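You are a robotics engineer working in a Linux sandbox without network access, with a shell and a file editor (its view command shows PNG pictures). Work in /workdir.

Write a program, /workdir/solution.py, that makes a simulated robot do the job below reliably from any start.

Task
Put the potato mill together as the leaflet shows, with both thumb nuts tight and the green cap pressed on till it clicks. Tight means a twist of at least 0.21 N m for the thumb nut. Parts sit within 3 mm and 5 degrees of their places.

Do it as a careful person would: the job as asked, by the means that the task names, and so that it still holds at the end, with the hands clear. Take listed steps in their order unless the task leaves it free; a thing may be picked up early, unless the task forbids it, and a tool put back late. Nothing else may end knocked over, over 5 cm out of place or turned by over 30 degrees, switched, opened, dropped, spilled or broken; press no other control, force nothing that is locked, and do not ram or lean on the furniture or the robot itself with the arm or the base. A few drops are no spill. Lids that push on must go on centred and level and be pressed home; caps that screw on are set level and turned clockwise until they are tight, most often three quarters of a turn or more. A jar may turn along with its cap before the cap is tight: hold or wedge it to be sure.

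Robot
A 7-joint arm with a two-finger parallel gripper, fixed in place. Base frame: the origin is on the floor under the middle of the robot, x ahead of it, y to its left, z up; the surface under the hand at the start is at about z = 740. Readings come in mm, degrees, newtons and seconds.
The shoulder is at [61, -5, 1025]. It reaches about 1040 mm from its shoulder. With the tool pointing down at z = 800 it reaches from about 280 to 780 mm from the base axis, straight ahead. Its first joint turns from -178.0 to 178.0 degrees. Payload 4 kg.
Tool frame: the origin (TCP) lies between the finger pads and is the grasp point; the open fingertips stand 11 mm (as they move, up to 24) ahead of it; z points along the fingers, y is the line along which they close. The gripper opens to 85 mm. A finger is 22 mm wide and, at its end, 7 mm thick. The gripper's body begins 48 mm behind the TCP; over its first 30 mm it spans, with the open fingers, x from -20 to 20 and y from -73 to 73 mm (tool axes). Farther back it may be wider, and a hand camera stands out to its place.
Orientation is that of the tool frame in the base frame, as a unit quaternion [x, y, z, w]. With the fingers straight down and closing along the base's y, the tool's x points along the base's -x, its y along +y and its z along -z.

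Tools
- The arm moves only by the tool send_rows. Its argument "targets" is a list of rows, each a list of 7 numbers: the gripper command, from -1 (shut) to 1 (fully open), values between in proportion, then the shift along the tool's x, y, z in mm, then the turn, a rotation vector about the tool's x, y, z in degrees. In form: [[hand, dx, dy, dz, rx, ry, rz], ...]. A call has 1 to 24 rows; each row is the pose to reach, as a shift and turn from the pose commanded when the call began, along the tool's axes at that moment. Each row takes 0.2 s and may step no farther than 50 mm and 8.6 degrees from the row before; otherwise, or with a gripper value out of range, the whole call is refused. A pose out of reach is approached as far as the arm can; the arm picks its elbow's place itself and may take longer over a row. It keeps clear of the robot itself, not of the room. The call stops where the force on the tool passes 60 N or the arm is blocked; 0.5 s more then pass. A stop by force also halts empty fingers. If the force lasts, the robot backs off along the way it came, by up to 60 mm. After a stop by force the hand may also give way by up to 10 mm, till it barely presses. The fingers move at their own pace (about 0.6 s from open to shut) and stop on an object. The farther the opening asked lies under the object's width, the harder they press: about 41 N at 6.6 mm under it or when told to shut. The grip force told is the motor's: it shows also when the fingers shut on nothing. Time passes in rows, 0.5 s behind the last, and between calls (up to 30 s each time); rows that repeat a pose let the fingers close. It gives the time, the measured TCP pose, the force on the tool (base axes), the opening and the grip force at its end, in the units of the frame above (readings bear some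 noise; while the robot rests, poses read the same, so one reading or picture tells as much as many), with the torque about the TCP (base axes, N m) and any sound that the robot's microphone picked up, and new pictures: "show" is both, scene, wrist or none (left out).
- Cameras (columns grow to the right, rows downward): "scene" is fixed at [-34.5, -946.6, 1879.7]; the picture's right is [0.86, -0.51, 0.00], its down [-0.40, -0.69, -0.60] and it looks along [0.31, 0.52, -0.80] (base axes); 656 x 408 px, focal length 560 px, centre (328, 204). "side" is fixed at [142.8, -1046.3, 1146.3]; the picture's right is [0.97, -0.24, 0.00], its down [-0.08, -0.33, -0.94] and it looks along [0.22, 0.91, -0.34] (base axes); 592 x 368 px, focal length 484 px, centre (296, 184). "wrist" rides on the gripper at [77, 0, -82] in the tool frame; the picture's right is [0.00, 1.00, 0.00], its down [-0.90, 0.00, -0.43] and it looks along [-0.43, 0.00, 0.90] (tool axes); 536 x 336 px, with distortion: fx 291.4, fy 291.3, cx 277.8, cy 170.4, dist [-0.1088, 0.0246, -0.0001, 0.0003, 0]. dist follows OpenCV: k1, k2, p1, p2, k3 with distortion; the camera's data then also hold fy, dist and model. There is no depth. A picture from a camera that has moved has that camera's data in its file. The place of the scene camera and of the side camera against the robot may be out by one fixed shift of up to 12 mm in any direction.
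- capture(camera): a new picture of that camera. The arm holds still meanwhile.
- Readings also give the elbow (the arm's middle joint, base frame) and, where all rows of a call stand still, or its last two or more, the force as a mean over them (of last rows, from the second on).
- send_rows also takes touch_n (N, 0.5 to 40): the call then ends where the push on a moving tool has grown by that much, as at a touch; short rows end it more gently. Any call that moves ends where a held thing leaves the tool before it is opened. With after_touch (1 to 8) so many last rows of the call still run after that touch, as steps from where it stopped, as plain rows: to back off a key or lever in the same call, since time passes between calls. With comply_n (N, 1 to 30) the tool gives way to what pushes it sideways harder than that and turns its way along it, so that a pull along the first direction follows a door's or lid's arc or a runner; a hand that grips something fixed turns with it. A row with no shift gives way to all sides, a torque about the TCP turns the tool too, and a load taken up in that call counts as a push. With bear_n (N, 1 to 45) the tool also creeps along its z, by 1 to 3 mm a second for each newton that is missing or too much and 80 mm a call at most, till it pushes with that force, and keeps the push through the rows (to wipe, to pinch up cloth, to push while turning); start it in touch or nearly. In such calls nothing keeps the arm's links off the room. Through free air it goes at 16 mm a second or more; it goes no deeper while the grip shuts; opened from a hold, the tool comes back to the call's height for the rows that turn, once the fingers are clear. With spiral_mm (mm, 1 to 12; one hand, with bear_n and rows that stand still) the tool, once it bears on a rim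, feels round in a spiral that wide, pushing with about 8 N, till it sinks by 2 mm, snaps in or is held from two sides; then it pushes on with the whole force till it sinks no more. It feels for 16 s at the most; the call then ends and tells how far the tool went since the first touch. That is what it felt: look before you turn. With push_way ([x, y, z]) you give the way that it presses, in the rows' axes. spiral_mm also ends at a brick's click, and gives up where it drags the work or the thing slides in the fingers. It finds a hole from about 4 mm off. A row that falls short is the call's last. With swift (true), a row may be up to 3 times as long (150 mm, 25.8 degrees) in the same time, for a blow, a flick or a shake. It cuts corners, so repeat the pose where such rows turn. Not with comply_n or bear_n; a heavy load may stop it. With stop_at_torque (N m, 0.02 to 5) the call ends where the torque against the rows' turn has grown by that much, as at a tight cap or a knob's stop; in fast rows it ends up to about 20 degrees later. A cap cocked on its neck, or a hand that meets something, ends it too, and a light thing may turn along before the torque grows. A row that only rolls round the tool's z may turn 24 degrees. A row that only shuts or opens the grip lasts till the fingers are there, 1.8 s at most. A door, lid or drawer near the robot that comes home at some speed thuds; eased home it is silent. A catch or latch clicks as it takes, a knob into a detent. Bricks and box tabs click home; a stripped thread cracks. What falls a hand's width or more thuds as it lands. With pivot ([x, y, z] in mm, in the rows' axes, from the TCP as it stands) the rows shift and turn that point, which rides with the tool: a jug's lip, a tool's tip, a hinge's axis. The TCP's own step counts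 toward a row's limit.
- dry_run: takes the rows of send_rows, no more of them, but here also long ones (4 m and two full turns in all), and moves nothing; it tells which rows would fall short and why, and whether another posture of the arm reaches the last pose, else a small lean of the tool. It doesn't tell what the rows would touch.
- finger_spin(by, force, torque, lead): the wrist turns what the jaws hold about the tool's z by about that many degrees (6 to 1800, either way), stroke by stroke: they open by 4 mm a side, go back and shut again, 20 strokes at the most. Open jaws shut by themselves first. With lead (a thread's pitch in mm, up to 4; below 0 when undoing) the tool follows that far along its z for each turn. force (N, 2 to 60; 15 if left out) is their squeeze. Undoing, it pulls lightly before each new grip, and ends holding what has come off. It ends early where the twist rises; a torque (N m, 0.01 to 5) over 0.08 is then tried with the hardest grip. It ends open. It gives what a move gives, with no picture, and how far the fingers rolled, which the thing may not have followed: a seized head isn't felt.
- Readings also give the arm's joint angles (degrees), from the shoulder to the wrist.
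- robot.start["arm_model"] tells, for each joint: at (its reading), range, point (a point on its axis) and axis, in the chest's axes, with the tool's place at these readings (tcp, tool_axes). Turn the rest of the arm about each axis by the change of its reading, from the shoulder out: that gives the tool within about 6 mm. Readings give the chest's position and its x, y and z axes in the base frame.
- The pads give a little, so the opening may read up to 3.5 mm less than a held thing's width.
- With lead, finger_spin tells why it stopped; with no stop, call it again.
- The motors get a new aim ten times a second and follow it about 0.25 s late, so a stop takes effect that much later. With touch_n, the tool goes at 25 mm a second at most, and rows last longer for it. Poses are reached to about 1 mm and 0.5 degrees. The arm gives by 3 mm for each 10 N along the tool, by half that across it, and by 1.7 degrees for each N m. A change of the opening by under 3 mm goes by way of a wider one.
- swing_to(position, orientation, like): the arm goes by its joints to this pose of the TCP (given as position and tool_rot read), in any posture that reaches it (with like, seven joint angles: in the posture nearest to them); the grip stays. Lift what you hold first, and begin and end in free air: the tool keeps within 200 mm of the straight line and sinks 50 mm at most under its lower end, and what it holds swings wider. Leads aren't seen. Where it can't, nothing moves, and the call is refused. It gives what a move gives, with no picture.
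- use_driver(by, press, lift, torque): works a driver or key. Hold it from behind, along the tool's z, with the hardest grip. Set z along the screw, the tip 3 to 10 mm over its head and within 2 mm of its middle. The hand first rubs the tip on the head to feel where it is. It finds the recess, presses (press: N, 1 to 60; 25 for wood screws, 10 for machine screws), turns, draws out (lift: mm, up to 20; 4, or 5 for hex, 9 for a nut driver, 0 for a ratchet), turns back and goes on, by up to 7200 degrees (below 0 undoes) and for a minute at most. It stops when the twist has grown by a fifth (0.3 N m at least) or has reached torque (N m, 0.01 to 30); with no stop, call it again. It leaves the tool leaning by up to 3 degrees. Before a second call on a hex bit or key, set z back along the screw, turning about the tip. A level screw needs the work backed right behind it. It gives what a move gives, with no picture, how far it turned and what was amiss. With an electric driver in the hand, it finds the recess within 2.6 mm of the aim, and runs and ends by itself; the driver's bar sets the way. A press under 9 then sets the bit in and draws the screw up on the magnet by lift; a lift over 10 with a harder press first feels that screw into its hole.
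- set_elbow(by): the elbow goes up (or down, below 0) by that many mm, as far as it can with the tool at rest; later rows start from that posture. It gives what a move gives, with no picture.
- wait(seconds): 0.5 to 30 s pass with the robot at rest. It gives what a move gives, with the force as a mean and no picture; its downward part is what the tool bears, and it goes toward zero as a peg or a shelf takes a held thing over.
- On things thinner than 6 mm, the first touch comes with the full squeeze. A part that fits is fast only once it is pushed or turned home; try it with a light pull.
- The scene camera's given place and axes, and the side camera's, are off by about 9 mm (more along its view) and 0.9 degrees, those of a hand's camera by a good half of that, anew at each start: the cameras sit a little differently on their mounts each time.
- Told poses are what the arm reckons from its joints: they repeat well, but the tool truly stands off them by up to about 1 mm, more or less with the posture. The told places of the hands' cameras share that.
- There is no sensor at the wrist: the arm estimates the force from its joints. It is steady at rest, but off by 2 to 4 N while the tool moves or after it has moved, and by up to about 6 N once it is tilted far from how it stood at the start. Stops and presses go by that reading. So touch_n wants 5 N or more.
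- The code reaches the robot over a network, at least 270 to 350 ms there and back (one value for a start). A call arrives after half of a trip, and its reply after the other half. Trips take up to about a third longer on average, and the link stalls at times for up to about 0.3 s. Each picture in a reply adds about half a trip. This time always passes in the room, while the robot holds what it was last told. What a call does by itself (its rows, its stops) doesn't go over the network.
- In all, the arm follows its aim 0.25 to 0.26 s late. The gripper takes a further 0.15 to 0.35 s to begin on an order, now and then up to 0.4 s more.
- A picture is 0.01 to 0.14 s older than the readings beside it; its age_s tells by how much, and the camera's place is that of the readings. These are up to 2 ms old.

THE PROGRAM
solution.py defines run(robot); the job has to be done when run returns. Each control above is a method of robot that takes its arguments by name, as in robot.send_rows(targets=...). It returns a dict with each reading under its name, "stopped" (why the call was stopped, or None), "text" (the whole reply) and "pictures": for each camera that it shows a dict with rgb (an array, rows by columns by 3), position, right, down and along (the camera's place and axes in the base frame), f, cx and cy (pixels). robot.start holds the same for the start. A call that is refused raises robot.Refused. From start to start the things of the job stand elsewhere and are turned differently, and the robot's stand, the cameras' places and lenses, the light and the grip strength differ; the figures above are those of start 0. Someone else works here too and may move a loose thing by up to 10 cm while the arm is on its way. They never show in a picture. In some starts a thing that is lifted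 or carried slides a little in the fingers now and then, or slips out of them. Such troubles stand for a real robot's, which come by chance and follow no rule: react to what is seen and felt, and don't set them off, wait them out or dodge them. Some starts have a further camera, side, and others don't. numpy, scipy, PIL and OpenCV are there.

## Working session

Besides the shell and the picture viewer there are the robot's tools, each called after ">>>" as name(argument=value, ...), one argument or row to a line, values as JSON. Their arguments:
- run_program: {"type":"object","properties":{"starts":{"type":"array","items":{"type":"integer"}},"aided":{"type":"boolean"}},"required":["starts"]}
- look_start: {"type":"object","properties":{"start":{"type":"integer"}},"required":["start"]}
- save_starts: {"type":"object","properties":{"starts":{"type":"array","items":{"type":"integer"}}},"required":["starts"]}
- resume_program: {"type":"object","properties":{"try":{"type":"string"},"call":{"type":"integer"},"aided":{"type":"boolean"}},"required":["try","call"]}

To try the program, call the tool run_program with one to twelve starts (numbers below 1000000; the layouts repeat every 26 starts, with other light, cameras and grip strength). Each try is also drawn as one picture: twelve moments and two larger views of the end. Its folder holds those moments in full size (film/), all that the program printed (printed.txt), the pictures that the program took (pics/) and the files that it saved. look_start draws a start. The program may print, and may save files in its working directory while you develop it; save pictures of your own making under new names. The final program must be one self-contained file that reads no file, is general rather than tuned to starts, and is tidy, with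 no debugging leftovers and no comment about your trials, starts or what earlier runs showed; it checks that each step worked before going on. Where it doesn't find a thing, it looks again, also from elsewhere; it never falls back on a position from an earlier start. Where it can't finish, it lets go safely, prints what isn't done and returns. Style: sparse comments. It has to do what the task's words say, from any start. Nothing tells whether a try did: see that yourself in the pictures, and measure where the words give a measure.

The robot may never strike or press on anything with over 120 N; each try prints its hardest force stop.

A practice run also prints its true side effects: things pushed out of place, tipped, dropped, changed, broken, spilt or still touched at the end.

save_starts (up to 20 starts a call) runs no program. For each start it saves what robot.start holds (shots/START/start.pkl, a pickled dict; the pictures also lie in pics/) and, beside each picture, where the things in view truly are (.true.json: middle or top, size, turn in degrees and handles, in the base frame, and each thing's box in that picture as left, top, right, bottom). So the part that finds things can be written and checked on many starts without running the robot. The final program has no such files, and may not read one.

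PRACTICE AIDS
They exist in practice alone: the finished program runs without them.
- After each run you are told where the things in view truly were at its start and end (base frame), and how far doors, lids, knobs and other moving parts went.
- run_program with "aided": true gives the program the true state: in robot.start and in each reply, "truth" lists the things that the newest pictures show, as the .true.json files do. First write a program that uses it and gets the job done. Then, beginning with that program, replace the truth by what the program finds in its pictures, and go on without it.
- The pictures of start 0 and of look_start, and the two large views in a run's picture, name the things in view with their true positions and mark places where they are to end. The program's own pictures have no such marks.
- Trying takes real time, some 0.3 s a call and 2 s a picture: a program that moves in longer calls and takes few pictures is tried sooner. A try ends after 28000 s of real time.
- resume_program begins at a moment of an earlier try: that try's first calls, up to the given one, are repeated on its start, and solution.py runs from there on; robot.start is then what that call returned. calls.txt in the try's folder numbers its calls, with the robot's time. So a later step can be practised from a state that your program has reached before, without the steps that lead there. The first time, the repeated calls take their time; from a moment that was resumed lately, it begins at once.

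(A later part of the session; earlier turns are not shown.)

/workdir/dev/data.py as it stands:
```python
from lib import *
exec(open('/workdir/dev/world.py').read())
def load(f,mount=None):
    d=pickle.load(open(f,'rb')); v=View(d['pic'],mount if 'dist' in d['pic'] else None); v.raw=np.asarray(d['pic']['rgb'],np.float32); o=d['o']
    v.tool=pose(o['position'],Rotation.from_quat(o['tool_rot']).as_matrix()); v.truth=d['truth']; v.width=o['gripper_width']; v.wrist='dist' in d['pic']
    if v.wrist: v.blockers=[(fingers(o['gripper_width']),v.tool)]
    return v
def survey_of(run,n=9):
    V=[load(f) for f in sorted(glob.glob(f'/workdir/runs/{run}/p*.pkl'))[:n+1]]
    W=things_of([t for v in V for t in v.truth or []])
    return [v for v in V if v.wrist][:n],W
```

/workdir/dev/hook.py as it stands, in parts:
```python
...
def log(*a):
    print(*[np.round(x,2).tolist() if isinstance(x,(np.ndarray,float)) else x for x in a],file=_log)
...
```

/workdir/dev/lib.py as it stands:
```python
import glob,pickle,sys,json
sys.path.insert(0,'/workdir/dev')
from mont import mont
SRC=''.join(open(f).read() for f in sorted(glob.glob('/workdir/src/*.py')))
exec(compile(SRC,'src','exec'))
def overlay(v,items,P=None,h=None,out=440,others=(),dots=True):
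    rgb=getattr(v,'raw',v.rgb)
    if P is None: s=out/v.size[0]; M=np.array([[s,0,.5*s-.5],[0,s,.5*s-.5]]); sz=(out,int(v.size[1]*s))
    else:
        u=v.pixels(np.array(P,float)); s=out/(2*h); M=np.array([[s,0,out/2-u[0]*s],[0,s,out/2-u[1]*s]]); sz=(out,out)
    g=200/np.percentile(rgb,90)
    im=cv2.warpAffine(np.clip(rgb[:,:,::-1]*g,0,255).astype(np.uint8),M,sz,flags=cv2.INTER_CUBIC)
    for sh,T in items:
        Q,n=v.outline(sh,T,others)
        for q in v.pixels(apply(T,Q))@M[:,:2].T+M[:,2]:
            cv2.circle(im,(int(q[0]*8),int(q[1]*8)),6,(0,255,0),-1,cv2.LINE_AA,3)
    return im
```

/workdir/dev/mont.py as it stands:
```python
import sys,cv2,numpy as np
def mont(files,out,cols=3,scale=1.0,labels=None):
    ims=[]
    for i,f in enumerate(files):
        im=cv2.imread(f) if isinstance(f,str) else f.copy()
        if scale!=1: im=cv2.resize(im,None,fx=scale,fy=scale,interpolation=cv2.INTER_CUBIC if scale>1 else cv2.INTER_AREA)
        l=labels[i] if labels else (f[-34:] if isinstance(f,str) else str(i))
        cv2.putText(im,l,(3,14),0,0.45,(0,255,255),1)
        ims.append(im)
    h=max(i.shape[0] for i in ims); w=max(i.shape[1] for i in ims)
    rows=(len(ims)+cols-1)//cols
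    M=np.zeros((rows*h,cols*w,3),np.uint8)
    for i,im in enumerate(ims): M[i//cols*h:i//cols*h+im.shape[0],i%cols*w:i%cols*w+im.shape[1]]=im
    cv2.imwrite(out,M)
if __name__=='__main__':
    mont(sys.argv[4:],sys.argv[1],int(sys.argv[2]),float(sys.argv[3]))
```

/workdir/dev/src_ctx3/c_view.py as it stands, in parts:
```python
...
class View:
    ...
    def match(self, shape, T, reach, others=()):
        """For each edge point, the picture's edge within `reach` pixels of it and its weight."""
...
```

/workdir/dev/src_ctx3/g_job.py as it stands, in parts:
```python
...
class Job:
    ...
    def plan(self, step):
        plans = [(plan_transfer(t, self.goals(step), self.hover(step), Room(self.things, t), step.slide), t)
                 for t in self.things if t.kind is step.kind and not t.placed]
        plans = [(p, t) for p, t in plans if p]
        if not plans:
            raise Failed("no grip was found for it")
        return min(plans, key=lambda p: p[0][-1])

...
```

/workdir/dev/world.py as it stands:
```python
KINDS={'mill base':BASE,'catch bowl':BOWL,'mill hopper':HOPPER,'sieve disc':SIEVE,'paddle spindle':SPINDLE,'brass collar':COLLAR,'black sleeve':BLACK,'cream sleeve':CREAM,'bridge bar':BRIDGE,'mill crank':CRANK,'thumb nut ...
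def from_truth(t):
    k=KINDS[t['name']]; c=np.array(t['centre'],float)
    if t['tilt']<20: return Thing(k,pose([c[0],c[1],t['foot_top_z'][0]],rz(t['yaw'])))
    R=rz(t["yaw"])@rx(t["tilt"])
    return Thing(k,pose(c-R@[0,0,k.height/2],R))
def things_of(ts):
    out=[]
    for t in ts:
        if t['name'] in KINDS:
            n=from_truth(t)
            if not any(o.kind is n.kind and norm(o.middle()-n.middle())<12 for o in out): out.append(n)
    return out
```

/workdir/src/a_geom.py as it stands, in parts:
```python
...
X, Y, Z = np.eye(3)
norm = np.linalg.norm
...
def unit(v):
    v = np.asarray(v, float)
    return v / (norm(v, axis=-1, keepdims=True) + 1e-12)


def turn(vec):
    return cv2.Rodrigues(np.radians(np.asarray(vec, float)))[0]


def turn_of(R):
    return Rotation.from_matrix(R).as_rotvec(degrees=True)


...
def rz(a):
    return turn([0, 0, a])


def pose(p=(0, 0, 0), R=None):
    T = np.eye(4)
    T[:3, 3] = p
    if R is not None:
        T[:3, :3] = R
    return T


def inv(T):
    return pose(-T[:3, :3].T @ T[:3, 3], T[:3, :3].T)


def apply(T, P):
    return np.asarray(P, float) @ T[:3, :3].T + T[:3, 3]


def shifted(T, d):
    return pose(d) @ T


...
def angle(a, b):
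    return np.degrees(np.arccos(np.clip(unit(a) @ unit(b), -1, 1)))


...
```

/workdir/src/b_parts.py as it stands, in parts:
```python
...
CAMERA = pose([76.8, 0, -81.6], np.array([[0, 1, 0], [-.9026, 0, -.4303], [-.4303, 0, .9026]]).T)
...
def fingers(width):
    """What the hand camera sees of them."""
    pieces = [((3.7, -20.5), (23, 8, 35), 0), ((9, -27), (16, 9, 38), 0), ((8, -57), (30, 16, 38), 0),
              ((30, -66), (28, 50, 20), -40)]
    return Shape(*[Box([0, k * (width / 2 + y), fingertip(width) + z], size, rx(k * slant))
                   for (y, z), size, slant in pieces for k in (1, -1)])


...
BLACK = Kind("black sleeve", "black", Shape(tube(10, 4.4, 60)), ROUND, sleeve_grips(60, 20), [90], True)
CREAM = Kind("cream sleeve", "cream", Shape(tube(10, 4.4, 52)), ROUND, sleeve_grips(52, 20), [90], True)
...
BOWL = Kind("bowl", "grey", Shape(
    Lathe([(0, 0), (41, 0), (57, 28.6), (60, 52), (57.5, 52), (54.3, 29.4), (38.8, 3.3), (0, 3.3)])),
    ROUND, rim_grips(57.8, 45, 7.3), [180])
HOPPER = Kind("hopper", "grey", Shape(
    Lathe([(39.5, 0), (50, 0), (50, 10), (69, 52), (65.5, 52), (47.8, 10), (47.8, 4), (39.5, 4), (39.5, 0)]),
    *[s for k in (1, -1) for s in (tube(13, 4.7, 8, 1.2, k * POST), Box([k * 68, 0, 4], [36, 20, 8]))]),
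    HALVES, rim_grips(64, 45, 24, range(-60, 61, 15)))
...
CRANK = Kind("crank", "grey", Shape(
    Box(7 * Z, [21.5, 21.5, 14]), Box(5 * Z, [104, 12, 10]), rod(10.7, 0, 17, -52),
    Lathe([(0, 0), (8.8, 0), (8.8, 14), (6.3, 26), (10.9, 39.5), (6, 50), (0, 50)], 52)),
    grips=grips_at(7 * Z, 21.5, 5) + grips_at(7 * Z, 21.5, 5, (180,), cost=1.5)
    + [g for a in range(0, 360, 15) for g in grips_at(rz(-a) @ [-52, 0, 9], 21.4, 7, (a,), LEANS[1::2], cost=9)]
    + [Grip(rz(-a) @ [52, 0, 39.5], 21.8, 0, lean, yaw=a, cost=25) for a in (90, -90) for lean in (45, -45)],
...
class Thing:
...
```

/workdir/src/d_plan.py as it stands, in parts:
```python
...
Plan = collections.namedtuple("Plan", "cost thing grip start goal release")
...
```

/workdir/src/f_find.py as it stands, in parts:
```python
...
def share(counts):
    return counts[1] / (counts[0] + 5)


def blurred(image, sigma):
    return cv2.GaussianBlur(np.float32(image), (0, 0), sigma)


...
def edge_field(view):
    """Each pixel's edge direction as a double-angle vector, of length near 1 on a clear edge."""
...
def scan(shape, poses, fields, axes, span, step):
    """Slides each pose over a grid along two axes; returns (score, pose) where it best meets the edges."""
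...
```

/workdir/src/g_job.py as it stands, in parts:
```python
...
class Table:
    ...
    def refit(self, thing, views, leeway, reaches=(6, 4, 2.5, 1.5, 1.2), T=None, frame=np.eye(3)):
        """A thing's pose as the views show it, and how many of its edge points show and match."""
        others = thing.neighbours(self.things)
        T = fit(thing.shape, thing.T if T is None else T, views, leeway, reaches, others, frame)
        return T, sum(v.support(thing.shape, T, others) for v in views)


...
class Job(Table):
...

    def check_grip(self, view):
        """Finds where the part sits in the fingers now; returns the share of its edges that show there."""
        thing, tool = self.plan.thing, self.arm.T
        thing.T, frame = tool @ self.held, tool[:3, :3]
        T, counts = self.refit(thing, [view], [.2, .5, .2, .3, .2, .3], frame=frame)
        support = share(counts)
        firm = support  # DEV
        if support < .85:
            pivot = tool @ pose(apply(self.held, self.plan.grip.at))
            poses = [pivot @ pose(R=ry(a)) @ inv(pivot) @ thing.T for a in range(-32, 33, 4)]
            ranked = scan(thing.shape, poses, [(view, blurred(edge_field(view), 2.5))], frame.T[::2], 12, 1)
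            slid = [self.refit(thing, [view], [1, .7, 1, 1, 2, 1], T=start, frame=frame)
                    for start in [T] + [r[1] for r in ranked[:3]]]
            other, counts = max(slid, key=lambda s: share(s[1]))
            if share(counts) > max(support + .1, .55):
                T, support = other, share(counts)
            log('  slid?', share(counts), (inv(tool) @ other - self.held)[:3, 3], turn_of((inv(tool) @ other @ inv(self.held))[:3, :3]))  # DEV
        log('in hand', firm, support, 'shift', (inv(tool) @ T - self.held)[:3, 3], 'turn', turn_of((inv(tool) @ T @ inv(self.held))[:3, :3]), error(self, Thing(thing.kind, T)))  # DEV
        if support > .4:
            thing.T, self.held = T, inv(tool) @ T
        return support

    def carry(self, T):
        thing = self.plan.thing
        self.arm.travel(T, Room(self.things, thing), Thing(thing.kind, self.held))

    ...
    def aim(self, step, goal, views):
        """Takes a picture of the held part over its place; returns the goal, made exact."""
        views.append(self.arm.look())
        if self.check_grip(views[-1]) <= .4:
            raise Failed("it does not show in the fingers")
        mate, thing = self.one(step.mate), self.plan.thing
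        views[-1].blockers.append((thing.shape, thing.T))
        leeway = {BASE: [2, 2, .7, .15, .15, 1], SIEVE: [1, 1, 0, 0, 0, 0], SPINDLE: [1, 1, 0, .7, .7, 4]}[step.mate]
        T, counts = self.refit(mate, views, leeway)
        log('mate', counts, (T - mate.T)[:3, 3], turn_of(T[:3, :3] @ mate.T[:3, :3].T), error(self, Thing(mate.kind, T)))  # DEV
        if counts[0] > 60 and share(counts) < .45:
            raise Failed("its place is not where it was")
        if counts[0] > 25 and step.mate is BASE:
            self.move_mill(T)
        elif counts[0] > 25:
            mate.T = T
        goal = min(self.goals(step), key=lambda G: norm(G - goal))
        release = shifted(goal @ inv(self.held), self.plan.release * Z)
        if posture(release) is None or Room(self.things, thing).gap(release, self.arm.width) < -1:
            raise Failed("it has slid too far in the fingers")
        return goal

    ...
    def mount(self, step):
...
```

```bash
cd /workdir && python - <<'EOF'
import pickle,cv2,numpy as np,sys
sys.path.insert(0,'dev'); from mont import mont
ims=[];L=[]
for r,n in (('012_start20',31),('012_start20',33),('012_start13',66),('012_start23',99),('012_start18',105),('012_start18',114)):
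    import glob
    f=min(glob.glob(f'runs/{r}/p*.pkl'),key=lambda f:abs(int(f[-8:-4])-n))
    a=np.asarray(pickle.load(open(f,'rb'))['pic']['rgb']); ims.append(np.clip(a[:,:,::-1]*(220/np.percentile(a,95)),0,255).astype(np.uint8)); L.append(f)
mont(ims,'view/a.png',3,1,L)
EOF
```

```text
(no output)
```

View /workdir/view/a.png

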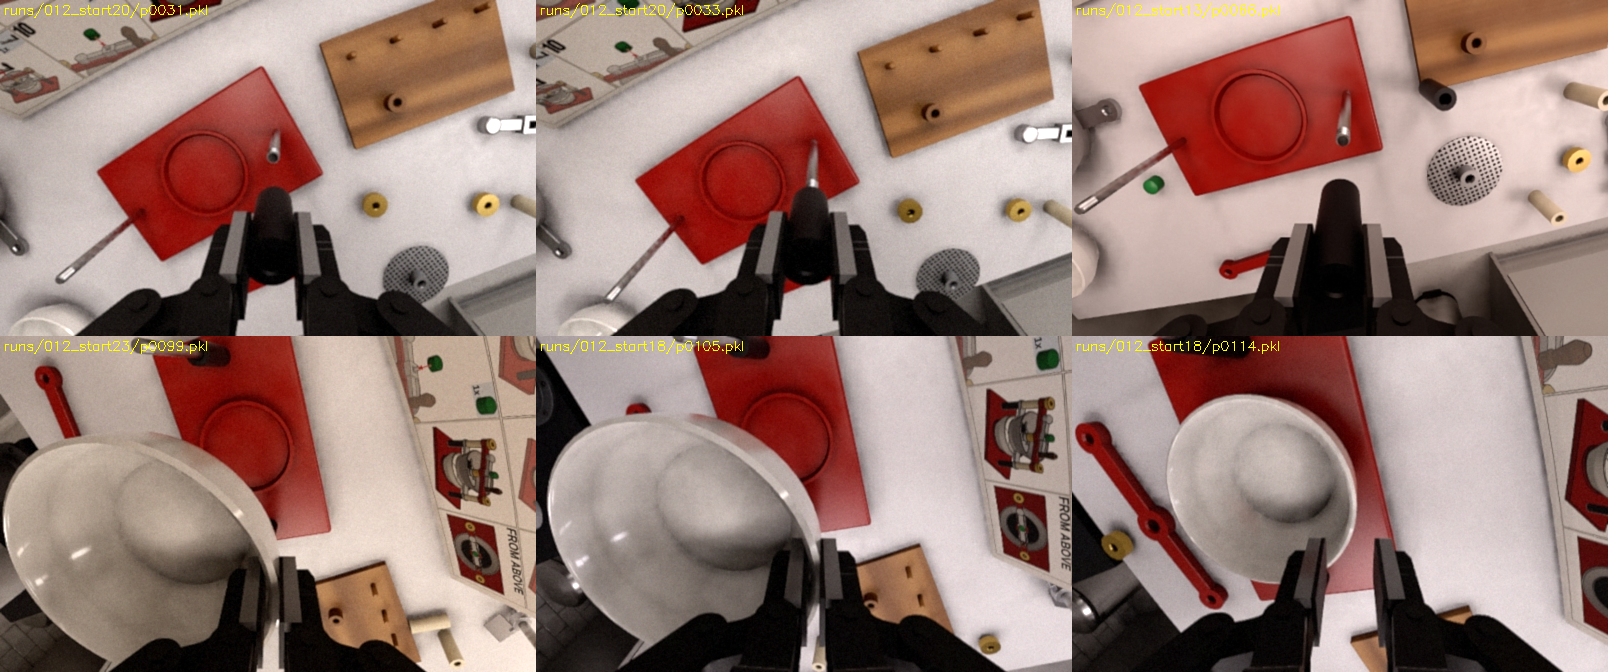

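```bash
cd /workdir && cat > dev/inhand.py <<'EOF'
# true displacement of held parts in the tool frame between pick picture and later pictures
from data import *
import re
for run in sys.argv[1:]:
    L=open(f'/workdir/runs/{run}/log.txt').read().split('\n'); cap=None; base=None
    for l in L:
        m=re.match(r'  #(\d+) capture',l)
        if m: cap=int(m[1])
        if l.startswith('pick'): name=l.split(' lean')[0][5:]; lean=l.split('lean ')[1].split()[0]; e0=np.array(eval(re.search(r'TRUE-est (\[.*?\])',l)[1])); first=True
        if l.startswith('in hand') and first and 'TRUE' in l:
            first=False; sh=np.array(eval(re.search(r'shift (\[.*?\])',l)[1])); tu=np.array(eval(re.search(r'turn (\[.*?\])',l)[1])); e=np.array(eval(re.search(r'TRUE-est (\[.*?\])',l)[1]))
            print(run[4:],cap,name,lean[:5],l.split()[2:4],'shift',sh.round(1),'turn',tu.round(1),'err',(e-e0).round(1),l.split('tilt')[1])
EOF
python dev/inhand.py 012_start13 012_start16 012_start18 012_start23 012_start12
```

```text
start13 32 cream sleeve 12.0 ['0.83', '0.83'] shift [0.  0.7 0. ] turn [-0.  -0.1 -0. ] err [-0.8  1.2 -0.4]  0/0.2
start13 66 black sleeve 0.0 ['0.62', '0.62'] shift [-0.4  0.5 -0.2] turn [0.1 0.1 0. ] err [0.3 0.6 0.2]  0/0.5
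start13 89 black sleeve 0.0 ['0.65', '0.65'] shift [-0.2  0.4 -0.1] turn [ 0.1  0.1 -0. ] err [-0.1 -0.8  0.4]  0/0.1
start13 112 bowl 0.0 ['0.49', '0.61'] shift [-0.9  0.6  0.7] turn [-0.7 -1.   0. ] err [0.5 0.4 0.3]  0/1.0
start13 135 hopper 12.0 ['0.45', '0.79'] shift [ 2.1  0.7 -0.3] turn [0.6 0.2 1.8] err [-0.6  0.9  0.4]  1/1.0
start13 158 sieve disc 0.0 ['0.74', '0.74'] shift [0.2 0.6 0. ] turn [ 0. -0.  0.] err [-0.3 -0.1  0.6]  0/0.3
start13 179 spindle 12.0 ['0.8', '0.8'] shift [ 0.2  0.1 -0.2] turn [0.5 0.1 0.1] err [0.5 0.5 0.1]  0/0.4
start13 202 cream sleeve 0.0 ['0.86', '0.86'] shift [0.4 0.7 0.2] turn [-0.2 -0.1 -0. ] err [-0.3 -0.9 -0.7]  1/0.4
start13 225 cream sleeve 0.0 ['0.88', '0.88'] shift [-0.   0.7 -0.2] turn [-0.2  0.1 -0. ] err [ 0.4 -1.1  0.2]  1/0.6
start13 247 brass collar 12.0 ['0.73', '0.73'] shift [-0.1  0.5 -0.3] turn [-0.1  0.  -0. ] err [-0.6 -0.1 -0.7]  1/0.4
start13 269 bridge -12.0 ['0.88', '0.88'] shift [-0.2  0.4 -0.1] turn [-0.  -0.1 -0.4] err [-0.4 -0.3  0.2]  0/0.3
start13 290 thumb nut 0.0 ['0.82', '0.82'] shift [-0.1  0.6 -0.2] turn [-0.  -0.1 -0. ] err [0.8 0.3 1.1]  1/0.1
start13 391 thumb nut 12.0 ['0.85', '0.85'] shift [-0.2  0.6 -0.1] turn [0. 0. 0.] err [ 0.9 -0.9  1. ]  1/0.6
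start16 31 black sleeve 0.0 ['0.69', '0.69'] shift [-0.1  0.4  0. ] turn [ 0.1 -0.1 -0. ] err [ 0.4 -0.4  0.5]  0/0.0
start16 53 black sleeve 0.0 ['0.71', '0.71'] shift [-0.2  0.5 -0.1] turn [ 0.  0. -0.] err [-0.2  0.8  0.5]  0/0.1
start16 76 bowl 0.0 ['0.37', '0.64'] shift [-1.   0.3  1.7] turn [-2.  -1.1  0. ] err [ 1.4 -1.7  1.8]  0/2.1
start16 99 hopper 0.0 ['0.47', '0.66'] shift [0.7 2.9 3.3] turn [-1.4  0.1  1.4] err [0.  0.3 2. ]  2/1.4
start16 121 sieve disc 0.0 ['0.82', '0.82'] shift [-0.2  0.6  0. ] turn [ 0.1  0.1 -0. ] err [ 0.1 -0.2  1.1]  0/0.2
start16 143 spindle 0.0 ['0.77', '0.77'] shift [-0.2  0.4 -0.4] turn [ 0.2  0.2 -0. ] err [0.6 0.5 0. ]  0/0.4
start16 166 cream sleeve 0.0 ['0.9', '0.9'] shift [0.1 0.5 0. ] turn [ 0.   0.1 -0. ] err [-0.1  1.8  0.6]  1/0.1
start16 188 cream sleeve -24.0 ['0.88', '0.88'] shift [0.6 0.7 0.5] turn [-0.  -0.3  0. ] err [-2.4 -0.2  1. ]  0/0.3
start16 210 brass collar -12.0 ['0.89', '0.89'] shift [0.2 0.6 0.1] turn [ 0.  -0.1 -0. ] err [ 2.1 -1.4 -0.3]  0/0.2
start16 249 bridge 0.0 ['0.86', '0.86'] shift [-0.3  0.3 -0.3] turn [ 0.  -0.  -0.4] err [0.9 0.1 0.8]  0/0.2
start16 270 thumb nut 0.0 ['0.86', '0.86'] shift [-0.2  0.6 -0.1] turn [ 0.  0. -0.] err [0.6 0.5 1.2]  1/0.3
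start16 396 thumb nut 0.0 ['0.85', '0.85'] shift [0.1 0.5 0.1] turn [-0.  -0.1 -0. ] err [ 0.8 -0.1  0.1]  1/0.3
start18 31 black sleeve 12.0 ['0.75', '0.75'] shift [-0.1  0.4  0.1] turn [ 0.3 -0.1  0.1] err [ 0.  -0.1  0.2]  1/0.4
start18 67 black sleeve -114 ['0.67', '0.79'] shift [ 0.   0.9 -2.2] turn [0.  0.1 0. ] err [ 0.1  2.2 -1. ]  90/90.0
start18 82 black sleeve 45 ['0.74', '0.74'] shift [-0.3  0.6 -0.3] turn [0.1 0.3 0.1] err [-2.8  0.1  1.5]  180/0.4
start18 105 bowl 0.0 ['0.41', '0.56'] shift [-0.9  0.3  1.4] turn [ 0.1 -1.7 -0.1] err [-0.3  1.6  0.9]  0/1.7
start18 134 hopper 0.0 ['0.42', '0.65'] shift [-2.1  2.   2. ] turn [-0.6 -0.1 -1.6] err [ 1.2 -0.1  1.7]  1/0.8
start18 156 sieve disc 0.0 ['0.81', '0.81'] shift [-0.2  0.9 -0.1] turn [-0.   0.1  0. ] err [-0.7 -0.4  0.2]  0/0.2
start18 179 spindle -24.0 ['0.73', '0.73'] shift [-0.4  1.  -0.2] turn [0.2 0.2 0.4] err [-1.6 -0.5 -0.9]  0/0.2
start18 203 cream sleeve 0.0 ['0.88', '0.88'] shift [-0.2  0.9 -0.2] turn [0.1 0.  0. ] err [ 0.3 -1.3  0.5]  1/0.4
start18 225 cream sleeve 0.0 ['0.9', '0.9'] shift [ 0.   1.  -0.1] turn [-0.   0.1  0. ] err [ 0.3 -0.7  0.8]  1/0.3
start18 247 brass collar -12.0 ['0.84', '0.84'] shift [-0.2  0.9 -0.4] turn [ 0.  0. -0.] err [-0.5 -0.5  0.4]  0/0.2
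start18 270 bridge -24.0 ['0.88', '0.88'] shift [-0.1  1.1 -0.1] turn [ 0.   0.2 -0.2] err [ 0.5 -0.1  0.6]  0/0.4
start18 291 thumb nut -12.0 ['0.73', '0.84'] shift [-1.1  0.9  1. ] turn [-0.6 -0.8  0.1] err [-0.9 -0.8  0.8]  2/1.0
start23 36 cap 12.0 ['0.71', '0.71'] shift [0.2 1.3 0.2] turn [ 0.  -0.1  0. ] err [ 0.2 -0.7  0.5]  1/0.3
start23 54 black sleeve 0.0 ['0.8', '0.8'] shift [-0.4  1.  -0.2] turn [0.5 0.1 0. ] err [-1.2 -0.7  0.2]  1/0.5
start23 76 black sleeve 12.0 ['0.74', '0.74'] shift [-0.3  1.1 -0.1] turn [ 0.2 -0.   0. ] err [0.2 0.5 0.7]  0/0.1
start23 99 bowl 0.0 ['0.38', '0.38'] shift [-0.3  0.4 -0. ] turn [ 0.   0.3 -0.1] err [1.4 1.3 0.6]  0/0.2
start23 145 bowl 0.0 ['0.41', '0.56'] shift [-2.8  0.2  2. ] turn [-0.1 -1.6 -0.1] err [0.5 2.6 2.5]  0/1.3
start23 168 hopper 0.0 ['0.37', '0.69'] shift [0.  3.2 8.9] turn [-1.1  0.8 -0.4] err [ 0.3 -0.6  1.8]  2/1.4
start23 190 sieve disc 0.0 ['0.77', '0.77'] shift [-0.   1.4  0. ] turn [ 0.1  0.1 -0. ] err [0.1 0.  0.5]  0/0.4
start23 212 spindle 24.0 ['0.64', '0.64'] shift [-0.2  1.  -0. ] turn [-1.  -0.1  0. ] err [-0.4  0.1  0.4]  1/0.5
start23 235 cream sleeve 12.0 ['0.32', '0.68'] shift [-3.   1.4  1.8] turn [-0.1  2.5 -0. ] err [-2.9 -0.5  3.9]  1/2.6
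start23 258 cream sleeve -78 ['0.84', '0.84'] shift [0.3 1.3 0.2] turn [ 0.  -0.1 -0.2] err [ 0.1 -1.9  0.8]  91/89.7
start23 280 cream sleeve 45 ['0.75', '0.75'] shift [-0.6  1.  -0.4] turn [0.3 0.6 0.3] err [-1.4  0.   0.1]  179/0.7
start12 31 black sleeve 0.0 ['0.73', '0.73'] shift [0.  0.3 0. ] turn [ 0.1 -0.  -0. ] err [0.2 0.8 0. ]  0/0.1
```

```bash
cd /workdir && cat > /tmp/t.py <<'EOF'
import sys; sys.path.insert(0,'/workdir/dev')
from data import *
def view(run,n):
    v=load(f'/workdir/runs/{run}/p{n:04d}.pkl',np.load(f'/workdir/runs/{run}/mount.npy')); v.tool=shifted(v.tool,(v.told@inv(CAMERA))[:3,3]-v.tool[:3,3]); v.blockers=[(fingers(v.width),v.tool)]; return v
ims=[]
for run,n,k,lean in (('012_start20',31,BLACK,12),('012_start23',235,CREAM,12),('012_start23',76,BLACK,12),('012_start13',66,BLACK,0)):
    v=view(run,n); g=[g for g in k.grips if abs(g.lean-lean)<.1][0]; T=v.tool@inv(g.T)
    tr=min((t for t in v.truth if KINDS.get(t['name']) is k),key=lambda t:norm(t['centre']-T[:3,3]))
    print(run,n,'true-nominal (tool axes)',(v.tool[:3,:3].T@(tr['centre']-apply(T,k.height/2*Z))).round(1),tr['tilt'])
    ims.append(overlay(v,[(k.shape,T)],apply(T,k.height*.55*Z),75,400))
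cv2.imwrite('view/a.png',np.hstack(ims))
EOF
python /tmp/t.py; sed -n '/^===== black sleeve 20/,/^in hand/p' runs/012_start20/log.txt | cut -c1-220
```

```text
012_start20 31 true-nominal (tool axes) [-0.9 -1.1 -2.7] 1
012_start23 235 true-nominal (tool axes) [-0.7 -0.9 -0.8] 1
012_start23 76 true-nominal (tool axes) [-0.3 -0.4 -0.6] 0
012_start13 66 true-nominal (tool axes) [ 0.1 -1.7  0.2] 0
===== black sleeve 20 42
plan [(np.float64(12.000000000000002), 7)] 48
  #21 send_rows {'n': 1, 'to': [-0.2, 0.0, 0.0, 0.0, 0.0, 0.0, 0.0]} t 74.6 p [240.2, 606.8, 1064.7] F [1, -2, -1] w 33.8 q [59, 42, -4, 47, -25, 86, 93]  
  #22 swing_to {} t 81.7 p [585.5, 380.1, 896.4] F [-2, -1, 1] w 33.8 q [38, 45, 1, 67, 5, 56, -25]  
  #23 send_rows {'n': 2, 'to': [-0.2, -6.7, -0.0, 33.2, -0.1, 0.2, 0.2]} t 82.9 p [586.0, 380.1, 861.7] F [0, -4, 0] w 33.8 q [39, 47, 1, 70, 5, 51, -26]  
  #24 capture wrist
pick black sleeve lean 12.0 cost 6.77 support 0.88 moved 0.97 TRUE-est [-1.4, -0.1, 0.0] c [600, 384, 770] yaw -149.0/-165 tilt 0/0.0
  #25 send_rows {'n': 3, 'to': [-0.2, -0.8, 0.3, 31.2, 0.3, -0.2, -0.3]} t 85.0 p [591.6, 382.1, 831.2] F [0, -2, 1] w 33.8 q [38, 50, 1, 70, 5, 49, -25]  
  #26 send_rows {'touch_n': 9, 'n': 9, 'to': [-0.2, -0.1, 1.0, 28.1, -0.2, 0.2, 0.2]} t 87.7 p [597.4, 381.9, 803.8] F [1, -4, 1] w 33.8 q [38, 53, 1, 70, 5, 46, -26]  
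  #27 send_rows {'n': 1, 'to': [-1.0, 0.0, 0.0, 0.0, 0.0, 0.0, 0.0]} t 89.2 p [597.3, 382.0, 803.8] F [1, -3, 1] w 18.6 q [38, 53, 1, 70, 5, 46, -26]  
width 18.6 20
  #28 send_rows {'n': 5, 'to': [-1.0, 7.2, -0.1, -34.2, 0.0, 0.0, 0.0]} t 91.1 p [597.7, 382.2, 839.0] F [0, -3, -1] w 18.6 q [38, 50, 1, 68, 5, 50, -25]  
  #29 send_rows {'n': 5, 'to': [-1.0, 18.6, -0.3, -87.9, 0.0, 0.0, 0.0]} t 93.1 p [597.0, 382.3, 929.2] F [0, -1, -1] w 18.6 q [38, 45, 1, 61, 4, 62, -24]  
  #30 swing_to {} t 96.3 p [280.3, 545.0, 987.6] F [1, -2, 1] w 18.2 q [67, 32, -1, 75, 0, 61, 1]  
  #31 capture wrist
  slid? 0.7 [-4.28, 0.32, 5.87] [0.04, 4.61, 0.01]
in hand 0.35 0.7 shift [-4.28, 0.32, 5.87] turn [0.04, 4.61, 0.01] TRUE-est [-0.0, 4.0, 9.3] c [281, 547, 956] yaw -90.0/-111 tilt 1/4.6
```

View /workdir/view/a.png

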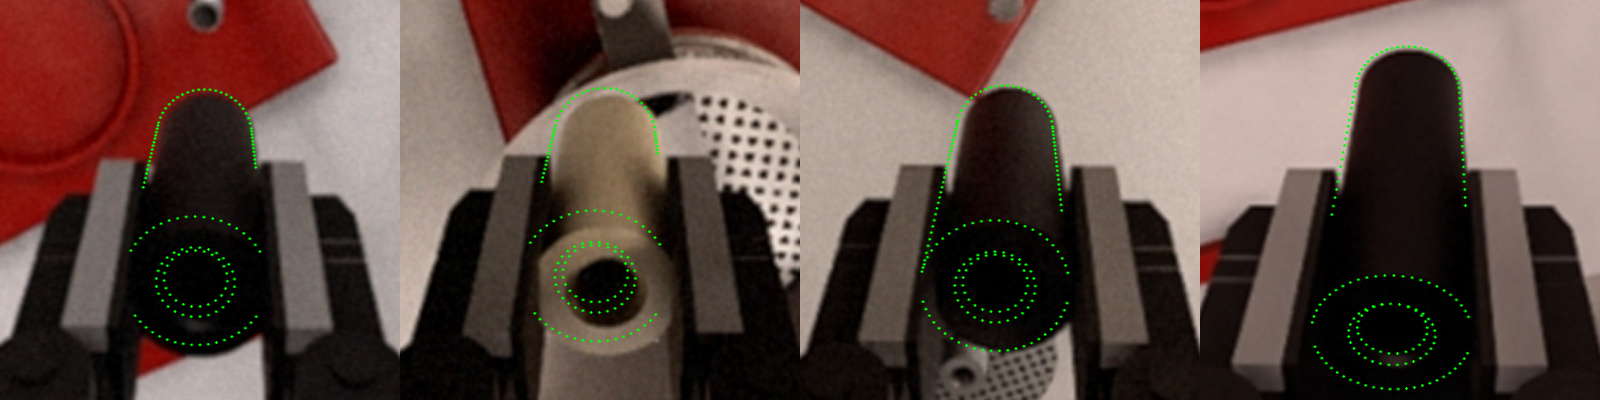

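```bash
cd /workdir && cat > /tmp/t.py <<'EOF'
import sys; sys.path.insert(0,'/workdir/dev')
from data import *
for run in ['012_start13','012_start16','012_start18','012_start23','012_start12','012_start20','011_start1','011_start0']:
    A=[];B=[];Rs=[]
    for f in sorted(glob.glob(f'runs/{run}/p*.pkl')):
        v=load(f)
        if not v.wrist: continue
        A.append(np.c_[v.tool[:3,:3],np.eye(3)]); B.append(v.told[:3,3]-v.tool[:3,3]); Rs.append(turn_of(CAMERA[:3,:3].T@v.tool[:3,:3].T@v.told[:3,:3]))
    A=np.vstack(A);B=np.hstack(B); x=np.linalg.lstsq(A,B,rcond=None)[0]; m=np.load(f'runs/{run}/mount.npy')
    print(run,len(Rs),x.round(2),'rms',(A@x-B).std().round(2),'rot',np.mean(Rs,0).round(2),np.std(Rs,0).round(2),'f',v.f.round(1),v.centre.round(1),v.dist[:2].round(3),'mount',m[:3,3].round(1),turn_of(m[:3,:3]).round(2))
EOF
python /tmp/t.py
```

```text
012_start13 64 [ 76.8   -0.   -81.63   0.97  -0.73  -0.83] rms 0.28 rot [-0.04 -0.05 -0.01] [0.09 0.08 0.07] f [291.4 291.3] [277.8 170.4] [-0.109  0.025] mount [ 5.6 -4.2 12.5] [ 0.13 -0.01  0.09]
012_start16 62 [ 7.689e+01  3.000e-02 -8.162e+01  6.900e-01 -1.530e+00 -1.110e+00] rms 0.29 rot [ 0.04  0.05 -0.06] [0.06 0.06 0.05] f [291.4 291.3] [277.8 170.4] [-0.109  0.025] mount [ 0.7 -0.5 -9.2] [-0.69  0.21  0.55]
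012_start18 62 [ 7.687e+01  2.000e-02 -8.134e+01 -7.300e-01 -8.800e-01 -6.000e-01] rms 0.25 rot [-0.02  0.02  0.05] [0.07 0.08 0.05] f [291.4 291.3] [277.8 170.4] [-0.109  0.025] mount [1.5 2.6 4.6] [-0.42 -0.32 -0.44]
012_start23 63 [ 7.684e+01  2.000e-02 -8.148e+01  6.800e-01  9.700e-01 -6.000e-01] rms 0.26 rot [ 0.01 -0.02  0.06] [0.06 0.07 0.06] f [291.4 291.3] [277.8 170.4] [-0.109  0.025] mount [ 3.2 -2.6  5.6] [ 0.32  0.28 -0.45]
012_start12 17 [ 76.75  -0.19 -81.26  -1.05   0.32  -0.43] rms 0.29 rot [ 0.   -0.02 -0.  ] [0.06 0.1  0.05] f [291.4 291.3] [277.8 170.4] [-0.109  0.025] mount [-4.9  0.8 -1.2] [-0.01  0.15  0.42]
012_start20 16 [ 7.699e+01 -1.000e-02 -8.244e+01  1.480e+00  6.400e-01 -1.880e+00] rms 0.23 rot [-0.03  0.01 -0.12] [0.04 0.1  0.04] f [291.4 291.3] [277.8 170.4] [-0.109  0.025] mount [ 3.5 -1.1  3.1] [-0.14 -0.23 -0.21]
011_start1 73 [ 76.84   0.   -81.79   0.09  -1.35  -1.06] rms 0.25 rot [-0.03  0.    0.06] [0.06 0.07 0.05] f [291.4 291.3] [277.8 170.4] [-0.109  0.025] mount [ 3.4 -0.6 -4.3] [ 0.25  0.04 -0.22]
011_start0 68 [ 7.69e+01  4.00e-02 -8.17e+01  1.21e+00 -5.00e-01 -9.30e-01] rms 0.26 rot [-0.01 -0.07  0.04] [0.07 0.06 0.05] f [291.4 291.3] [277.8 170.4] [-0.109  0.025] mount [3.6 0.7 6.7] [0.07 0.05 0.39]
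```

```bash
cd /workdir && sed -n '/^===== hopper/,/^===== sieve/p' runs/012_start23/log.txt | cut -c1-200; cat > /tmp/t.py <<'EOF'
import sys; sys.path.insert(0,'/workdir/dev')
from data import *
import re
# true pose of the held part in the tool frame at every picture while loaded, relative to pick
for run in sys.argv[1:]:
    L=open(f'/workdir/runs/{run}/log.txt').read().split('\n'); cap=None; out=[]
    for i,l in enumerate(L):
        m=re.match(r'  #(\d+) capture',l)
        if m: cap=int(m[1])
        if l.startswith('pick'):
            name=l.split(' lean')[0][5:]; c0=np.array(eval(re.search(r' c (\[.*?\])',l)[1]),float); v0=load(f'/workdir/runs/{run}/p{cap:04d}.pkl'); first=True
        if l.startswith('width'): p0=np.array(eval(re.search(r' p (\[.*?\])',L[i-1])[1]))
        if l.startswith('in hand') and 'TRUE' in l and first:
            first=False; c=np.array(eval(re.search(r' c (\[.*?\])',l)[1]),float); v=load(f'/workdir/runs/{run}/p{cap:04d}.pkl')
            d=v.tool[:3,:3].T@(c-v.tool[:3,3])-v0.tool[:3,:3].T@(c0-p0); out.append(f'{name[:5]}{d.round().astype(int).tolist()}')
    print(run,*out)
EOF
python /tmp/t.py 012_start13 012_start16 012_start18 012_start23 012_start12 012_start20
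```

```text
===== hopper 155 347
plan [(np.float64(0.0), 2)] 0
  #156 send_rows {'n': 1, 'to': [-0.5, 0.0, 0.0, 0.0, 0.0, 0.0, 0.0]} t 348.6 p [82.3, 559.5, 877.9] F [-1, -1, 0] w 20.1 q [84, 47, -2, 68, -3, 72, 70]  
  #157 send_rows {'n': 3, 'to': [-0.5, 1.9, -7.9, -62.6, 0.0, 0.0, 0.0]} t 350.2 p [82.3, 558.9, 941.5] F [-1, -1, -2] w 20.1 q [84, 43, -3, 62, -2, 80, 69]  
  #158 swing_to {} t 356.9 p [-138.3, 597.2, 940.5] F [-1, -1, -1] w 20.1 q [95, 37, -9, 80, -14, 46, -41]  
  #159 send_rows {'n': 4, 'to': [-0.5, -0.4, 35.3, 80.3, 0.2, 0.1, 0.1]} t 358.5 p [-139.2, 597.0, 853.1] F [-2, -2, 1] w 20.1 q [94, 44, -11, 86, -15, 33, -38]  
  #160 capture wrist
pick hopper lean 0.0 cost 1.86 support 0.77 moved 1.8 TRUE-est [-1.3, 1.0, 0.0] c [-214, 654, 766] yaw -83.0/-83 tilt 0/0.0
  #161 send_rows {'n': 3, 'to': [-0.5, -1.8, 1.6, 31.3, -0.2, -0.1, -0.2]} t 360.6 p [-149.3, 602.9, 824.4] F [-1, -1, 0] w 20.1 q [95, 47, -11, 85, -15, 31, -37]  
  #162 send_rows {'touch_n': 9, 'n': 9, 'to': [-0.5, -0.2, 0.5, 28.4, -0.1, 0.2, 0.2]} t 363.3 p [-157.9, 609.2, 797.3] F [-2, -2, 0] w 20.1 q [96, 50, -11, 85, -14, 28, -38]  
  #163 send_rows {'n': 1, 'to': [-1.0, 0.0, 0.0, 0.0, 0.0, 0.0, 0.0]} t 364.9 p [-158.4, 610.0, 798.6] F [-4, 0, 2] w 4.9 q [96, 50, -11, 85, -14, 28, -38]  
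width 4.9 3
  #164 send_rows {'n': 5, 'to': [-1.0, 0.2, -14.3, -31.9, 0.0, 0.0, 0.0]} t 366.8 p [-157.9, 608.5, 832.4] F [-2, -2, -3] w 5.3 q [97, 47, -10, 83, -14, 33, -40]  
  #165 send_rows {'n': 10, 'to': [-1.0, -0.2, -87.7, -198.9, 0.0, 0.0, 0.0]} t 370.0 p [-158.1, 607.7, 1050.0] F [-1, -1, -4] w 5.3 q [99, 34, -8, 64, -11, 64, -49]  
  #166 swing_to {} t 375.9 p [106.6, 513.9, 1048.4] F [-1, 0, -3] w 5.3 q [74, 43, -3, 47, -15, 107, 45]  
  #167 send_rows {'n': 4, 'to': [-1.0, 18.9, 41.5, 54.7, 0.0, 0.1, -0.1]} t 377.8 p [109.4, 538.8, 981.4] F [0, -2, -1] w 5.3 q [75, 48, -1, 49, -16, 100, 47]  
  #168 capture wrist
  slid? 0.69 [0.04, 3.18, 8.9] [-1.12, 0.79, -0.43]
in hand 0.37 0.69 shift [0.04, 3.18, 8.9] turn [-1.12, 0.79, -0.43] TRUE-est [-1.0, 0.4, 1.8] c [51, 500, 942] yaw -10.0/-11 tilt 2/1.4
mate [196, 185] [0.34, -0.69, -0.13] [-0.08, 0.1, -0.02] TRUE-est [-1.7, 0.1, 1.0] c [51, 500, 821] yaw -11.0/169 tilt 0/0.1
  #169 send_rows {'n': 2, 'to': [-1.0, 0.4, 2.7, 1.9, 1.3, -0.7, 0.4]} t 380.2 p [110.5, 540.0, 978.5] F [-1, -2, -1] w 5.3 q [75, 51, -1, 46, -16, 103, 47]  
  #170 capture wrist
  slid? 0.83 [0.59, 1.04, -1.65] [-0.57, -0.14, -0.51]
in hand 0.7 0.83 shift [0.59, 1.04, -1.65] turn [-0.57, -0.14, -0.51] TRUE-est [-1.3, -0.9, 0.9] c [52, 500, 941] yaw -10.0/-10 tilt 0/0.2
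mate [391, 367] [-0.13, -0.24, -0.08] [-0.11, 0.07, -0.03] TRUE-est [-1.7, 0.2, 1.1] c [51, 500, 821] yaw -11.0/169 tilt 0/0.3
  #171 send_rows {'n': 4, 'to': [-1.0, -1.1, 3.5, 9.1, 0.4, 0.1, 0.7]} t 382.9 p [110.4, 538.4, 969.5] F [-1, -1, -2] w 5.3 q [75, 50, -1, 48, -16, 101, 47]  
  #172 send_rows {'touch_n': 10, 'n': 9, 'to': [-1.0, 0.2, 5.2, 10.4, 0.3, 0.0, 0.1]} t 385.6 p [110.5, 538.7, 957.4] F [-1, 0, -2] w 5.3 q [75, 51, -1, 49, -16, 100, 48]  
  #173 send_rows {'touch_n': 18, 'n': 16, 'to': [-1.0, 0.8, 30.6, 63.6, 0.3, 0.0, 0.1]} t 389.7 p [110.4, 538.4, 887.3] F [0, -1, -1] w 5.3 q [74, 54, -2, 56, -15, 90, 50]  
  #174 send_rows {'touch_n': 12, 'n': 5, 'to': [-1.0, 0.2, 3.0, 5.7, -0.2, -0.1, -0.1]} t 391.6 p [110.5, 538.1, 881.1] F [0, -1, 0] w 5.3 q [74, 55, -2, 56, -15, 90, 50]  
down left 0.26 rise 84.0 [-0.02, -0.46] [-0.5, -1.1, -0.4]
  #175 send_rows {'n': 1, 'to': [-0.5, 0.0, 0.0, 0.0, 0.0, 0.0, 0.0]} t 393.0 p [110.2, 538.4, 880.8] F [-1, -2, 2] w 20.1 q [74, 55, -2, 56, -15, 90, 50]  
  #176 send_rows {'n': 4, 'to': [-0.5, -0.0, 0.0, -20.0, 0.0, 0.0, 0.0]} t 394.6 p [117.7, 543.3, 898.8] F [-1, -2, -1] w 20.1 q [74, 55, -2, 52, -15, 93, 50]  
  #177 send_rows {'n': 4, 'to': [-0.5, 0.0, 0.0, -40.0, 0.0, 0.0, 0.0]} t 396.4 p [132.0, 553.3, 934.2] F [-1, -1, -1] w 20.1 q [73, 56, -2, 44, -15, 101, 48]  
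  #178 capture wrist
placed 0.84 [-0.74, -0.32, 0.0] TRUE-est [-1.0, -0.6, 1.1] c [51, 499, 844] yaw -11.0/-11 tilt 0/0.3
===== sieve disc 178 396
012_start13 cream[1, 0, 0] black[-1, 0, 0] black[1, 0, -1] bowl[0, 2, 0] hoppe[3, 0, -2] sieve[0, 0, 0] spind[0, 1, 0] cream[-1, 2, 0] cream[1, 1, 0] brass[-1, 1, 0] bridg[-1, 2, 0] thumb[1, 1, -1] thumb[0, 1, -1]
012_start16 black[0, 0, 0] black[1, 1, 0] bowl[0, 2, 0] hoppe[2, 2, 2] sieve[-1, 0, -1] spind[0, 1, 0] cream[0, 0, 0] cream[2, 1, -1] brass[0, 1, -1] bridg[0, 1, 0] thumb[0, 0, -1] thumb[-1, 1, 0]
012_start18 black[0, 1, 0] black[-1, 1, -1] black[0, 0, 0] bowl[1, 2, 0] hoppe[-2, 3, 0] sieve[0, 1, 0] spind[1, 1, 0] cream[0, 2, -1] cream[-1, 1, 0] brass[0, 1, 0] bridg[0, 0, 0] thumb[0, 1, 0]
012_start23 cap[0, 1, -1] black[0, 1, -1] black[1, 2, 0] bowl[-1, 2, 0] bowl[-1, 3, -1] hoppe[0, 3, 6] sieve[0, 2, -1] spind[0, 1, 0] cream[-2, 0, -1] cream[-1, 1, -1] cream[-4, -4, 0]
012_start12 black[1, 1, 0]
012_start20 black[0, 1, -2]
```

```bash
cd /workdir && python - <<'EOF'
import re
p='src/g_job.py'; s=open(p).read()
a=s.index('    def check_grip(self, view):'); b=s.index('    def carry(self, T):')
s=s[:a]+'''    def check_grip(self, view):
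        """Finds where the part sits in the fingers now; returns the share of its edges that show there."""
        thing, tool = self.plan.thing, self.arm.T
        thing.T, across = tool @ self.held, tool[:3, 1]
        ahead = unit(np.cross(Z, across))
        frame, sag = np.c_[ahead, across, np.cross(ahead, across)], 1 if thing.kind in (BOWL, HOPPER) else .3
        T, counts = self.refit(thing, [view], [.3 * sag + .15, .7, .3, sag, .25, sag], frame=frame)
        support = share(counts)
        firm = support  # DEV
        if support < .8:
            pivot = pose(apply(thing.T, self.plan.grip.at))
            poses = [shifted(pivot @ pose(R=turn(a * across)) @ inv(pivot) @ thing.T, -6 * Z) for a in range(-24, 25, 3)]
            fields, axes = [(view, blurred(edge_field(view), 2))], np.array([frame[:, 2], .15 * ahead])
            starts = [r[1] for r in scan(thing.shape, poses, fields, axes, 10, 1)[:2]]
            starts.append(scan(thing.shape, [poses[8]], fields, axes, 10, 1)[0][1])
            for start in starts[::-1]:
                other, counts = self.refit(thing, [view], [.3 * sag + .15, .7, 1, sag, .5, sag], (3, 2, 1.2), start, frame)
                if share(counts) > max(support + .13, .5):
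                    T, support = other, share(counts)
        log('in hand', firm, support, 'shift', (inv(tool) @ T - self.held)[:3, 3], 'turn', turn_of((inv(tool) @ T @ inv(self.held))[:3, :3]), error(self, Thing(thing.kind, T)))  # DEV
        if support > .3:
            thing.T, self.held = T, inv(tool) @ T
        return support

'''+s[b:]
s=s.replace("if self.check_grip(views[-1]) <= .4:","if self.check_grip(views[-1]) <= .3:")
open(p,'w').write(s)
EOF
cat > dev/handtest.py <<'EOF'
from data import *
import re,types
def log(*a): pass
def error(*a): return ''
def view(run,n):
    v=load(f'/workdir/runs/{run}/p{n:04d}.pkl',np.load(f'/workdir/runs/{run}/mount.npy')); v.tool=shifted(v.tool,(v.told@inv(CAMERA))[:3,3]-v.tool[:3,3]); v.blockers=[(fingers(v.width),v.tool)]; return v
K={k.name:k for k in KINDS.values()}; rng=np.random.default_rng(0); res=collections.defaultdict(list)
for run in sys.argv[1:]:
    txt=open(f'/workdir/runs/{run}/log.txt').read(); L=txt.split('\n')
    bias=np.mean([eval(m) for m in re.findall(r'\nmate .*TRUE-est (\[.*?\])',txt)],0)
    for l in L:
        m=re.match(r'  #(\d+) capture',l)
        if m: cap=int(m[1])
        if l.startswith('pick'): k=K[l.split(' lean')[0][5:]]; first=True
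        if l.startswith('in hand') and first:
            first=False; v=view(run,cap); tr=min((t for t in v.truth if KINDS.get(t['name']) is k),key=lambda t:norm(t['centre']-v.tool[:3,3]))
            if 10<tr['tilt']<170 or k is CRANK: continue
            T0=pose(tr['centre']-bias-k.height/2*Z,rz(tr['yaw'])); y=v.tool[:3,1]; down=-unit(Z-(Z@y)*y); o=[]
            for slide in (0,4,9):
                job=Job.__new__(Job); N=shifted(T0,-slide*down+rng.normal(0,.3,3)-.5*y); t=Thing(k,N); job.things=[t]; job.arm=types.SimpleNamespace(T=v.tool); job.held=inv(v.tool)@N
                job.plan=Plan(0,t,types.SimpleNamespace(at=apply(inv(N),apply(v.tool,12*Z))),0,0,0)
                s=job.check_grip(v); e=(t.T-T0)[:3,3]; a=angle(t.T[:3,2],Z); res[k.name,slide].append([s,norm(e[:2]),abs(e[2]),a])
                if norm(e[:2])>2 or abs(e[2])>2.5 or a>2.5 or s<.4: print(run,cap,k.name,slide,round(s,2),e.round(1),round(a,1))
for n in K:
    if (n,0) in res: print(n,len(res[n,0]),*[f'| min s {np.min(res[n,d],0)[0]:.2f} mean {np.mean(res[n,d],0).round(2)}' for d in (0,4,9)])
EOF
export OMP_NUM_THREADS=1 OPENBLAS_NUM_THREADS=1; time python dev/handtest.py 012_start13 012_start16 012_start18 012_start23 012_start12 012_start20
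```

```text
Traceback (most recent call last):
  File "/workdir/dev/handtest.py", line 22, in <module>
    s=job.check_grip(v); e=(t.T-T0)[:3,3]; a=angle(t.T[:3,2],Z); res[k.name,slide].append([s,norm(e[:2]),abs(e[2]),a])
  File "src", line 1303, in check_grip
NameError: name 'log' is not defined

real	0m0.569s
user	0m0.419s
sys	0m0.086s
```

```bash
cd /workdir && cat >> dev/lib.py <<'EOF'
def log(*a): pass
def error(*a): return ''
EOF
export OMP_NUM_THREADS=1 OPENBLAS_NUM_THREADS=1; time python dev/handtest.py 012_start13 012_start16 012_start18 012_start23 012_start12 012_start20
```

```text
012_start13 179 spindle 4 0.77 [-0.1  0.5  2.7] 0.3
012_start13 247 brass collar 4 0.75 [0.7 1.  3. ] 0.5
012_start16 143 spindle 4 0.76 [-0.5  0.8  2.6] 0.1
012_start18 31 black sleeve 4 0.71 [-0.5 -1.3 -2.8] 0.1
012_start18 82 black sleeve 4 0.67 [ 0.8 -0.7  3.5] 0.3
012_start18 105 bowl 4 0.56 [0.  1.5 3.6] 0.5
012_start18 134 hopper 4 0.8 [1.  2.1 0.4] 1.3
012_start18 134 hopper 9 0.73 [1.1 2.1 0.2] 1.1
012_start18 203 cream sleeve 4 0.46 [-0.2  0.7  2.7] 0.4
012_start18 203 cream sleeve 9 0.41 [-0.1 -0.6  8.6] 0.1
012_start18 247 brass collar 9 0.43 [-1.1  0.1  9.1] 0.1
012_start23 36 cap 9 0.57 [ 1.  -0.1 -3.9] 0.1
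012_start23 54 black sleeve 4 0.69 [  2.4  -6.4 -11.2] 9.1
012_start23 168 hopper 4 0.66 [ 1.2  1.7 -0.8] 0.5
012_start23 212 spindle 4 0.6 [0.4 0.7 3.7] 0.8
012_start23 212 spindle 9 0.5 [-0.2  0.4  8.9] 0.3
012_start23 280 cream sleeve 4 0.65 [0.3 1.6 3.9] 0.1
012_start23 280 cream sleeve 9 0.67 [-0.9  1.3 -3.4] 0.2
bowl 5 | min s 0.51 mean [0.58 0.47 0.52 0.49] | min s 0.56 mean [0.62 0.96 1.23 0.52] | min s 0.57 mean [0.63 0.81 0.93 0.51]
hopper 4 | min s 0.74 mean [0.77 1.08 0.43 1.37] | min s 0.66 mean [0.75 1.8  0.45 1.07] | min s 0.66 mean [0.74 1.83 0.47 0.99]
sieve disc 4 | min s 0.75 mean [0.77 0.46 0.38 0.1 ] | min s 0.77 mean [0.78 0.46 0.51 0.13] | min s 0.62 mean [0.72 0.56 0.85 0.2 ]
spindle 4 | min s 0.65 mean [0.75 0.4  0.43 0.34] | min s 0.60 mean [0.7  0.78 2.4  0.51] | min s 0.50 mean [0.71 0.54 2.78 0.39]
brass collar 3 | min s 0.80 mean [0.85 0.86 0.98 0.32] | min s 0.75 mean [0.81 0.79 1.36 0.47] | min s 0.43 mean [0.71 1.08 3.73 0.28]
black sleeve 10 | min s 0.60 mean [0.71 0.46 0.2  0.19] | min s 0.57 mean [0.67 1.66 2.92 1.15] | min s 0.60 mean [0.69 0.8  1.41 0.28]
cream sleeve 9 | min s 0.45 mean [0.8  0.77 0.27 0.19] | min s 0.46 mean [0.72 1.16 1.55 0.21] | min s 0.41 mean [0.76 1.   1.89 0.21]
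bridge 3 | min s 0.86 mean [0.87 0.68 0.12 0.24] | min s 0.83 mean [0.86 0.78 0.09 0.2 ] | min s 0.81 mean [0.84 0.71 0.36 0.3 ]
thumb nut 5 | min s 0.77 mean [0.83 0.77 0.34 0.11] | min s 0.74 mean [0.81 0.97 0.4  0.3 ] | min s 0.61 mean [0.8  1.17 0.59 0.33]
cap 1 | min s 0.64 mean [0.64 1.05 0.56 0.17] | min s 0.63 mean [0.63 1.7  0.85 0.14] | min s 0.57 mean [0.57 0.98 3.87 0.13]
real	0m20.304s
user	0m19.291s
sys	0m0.653s
```

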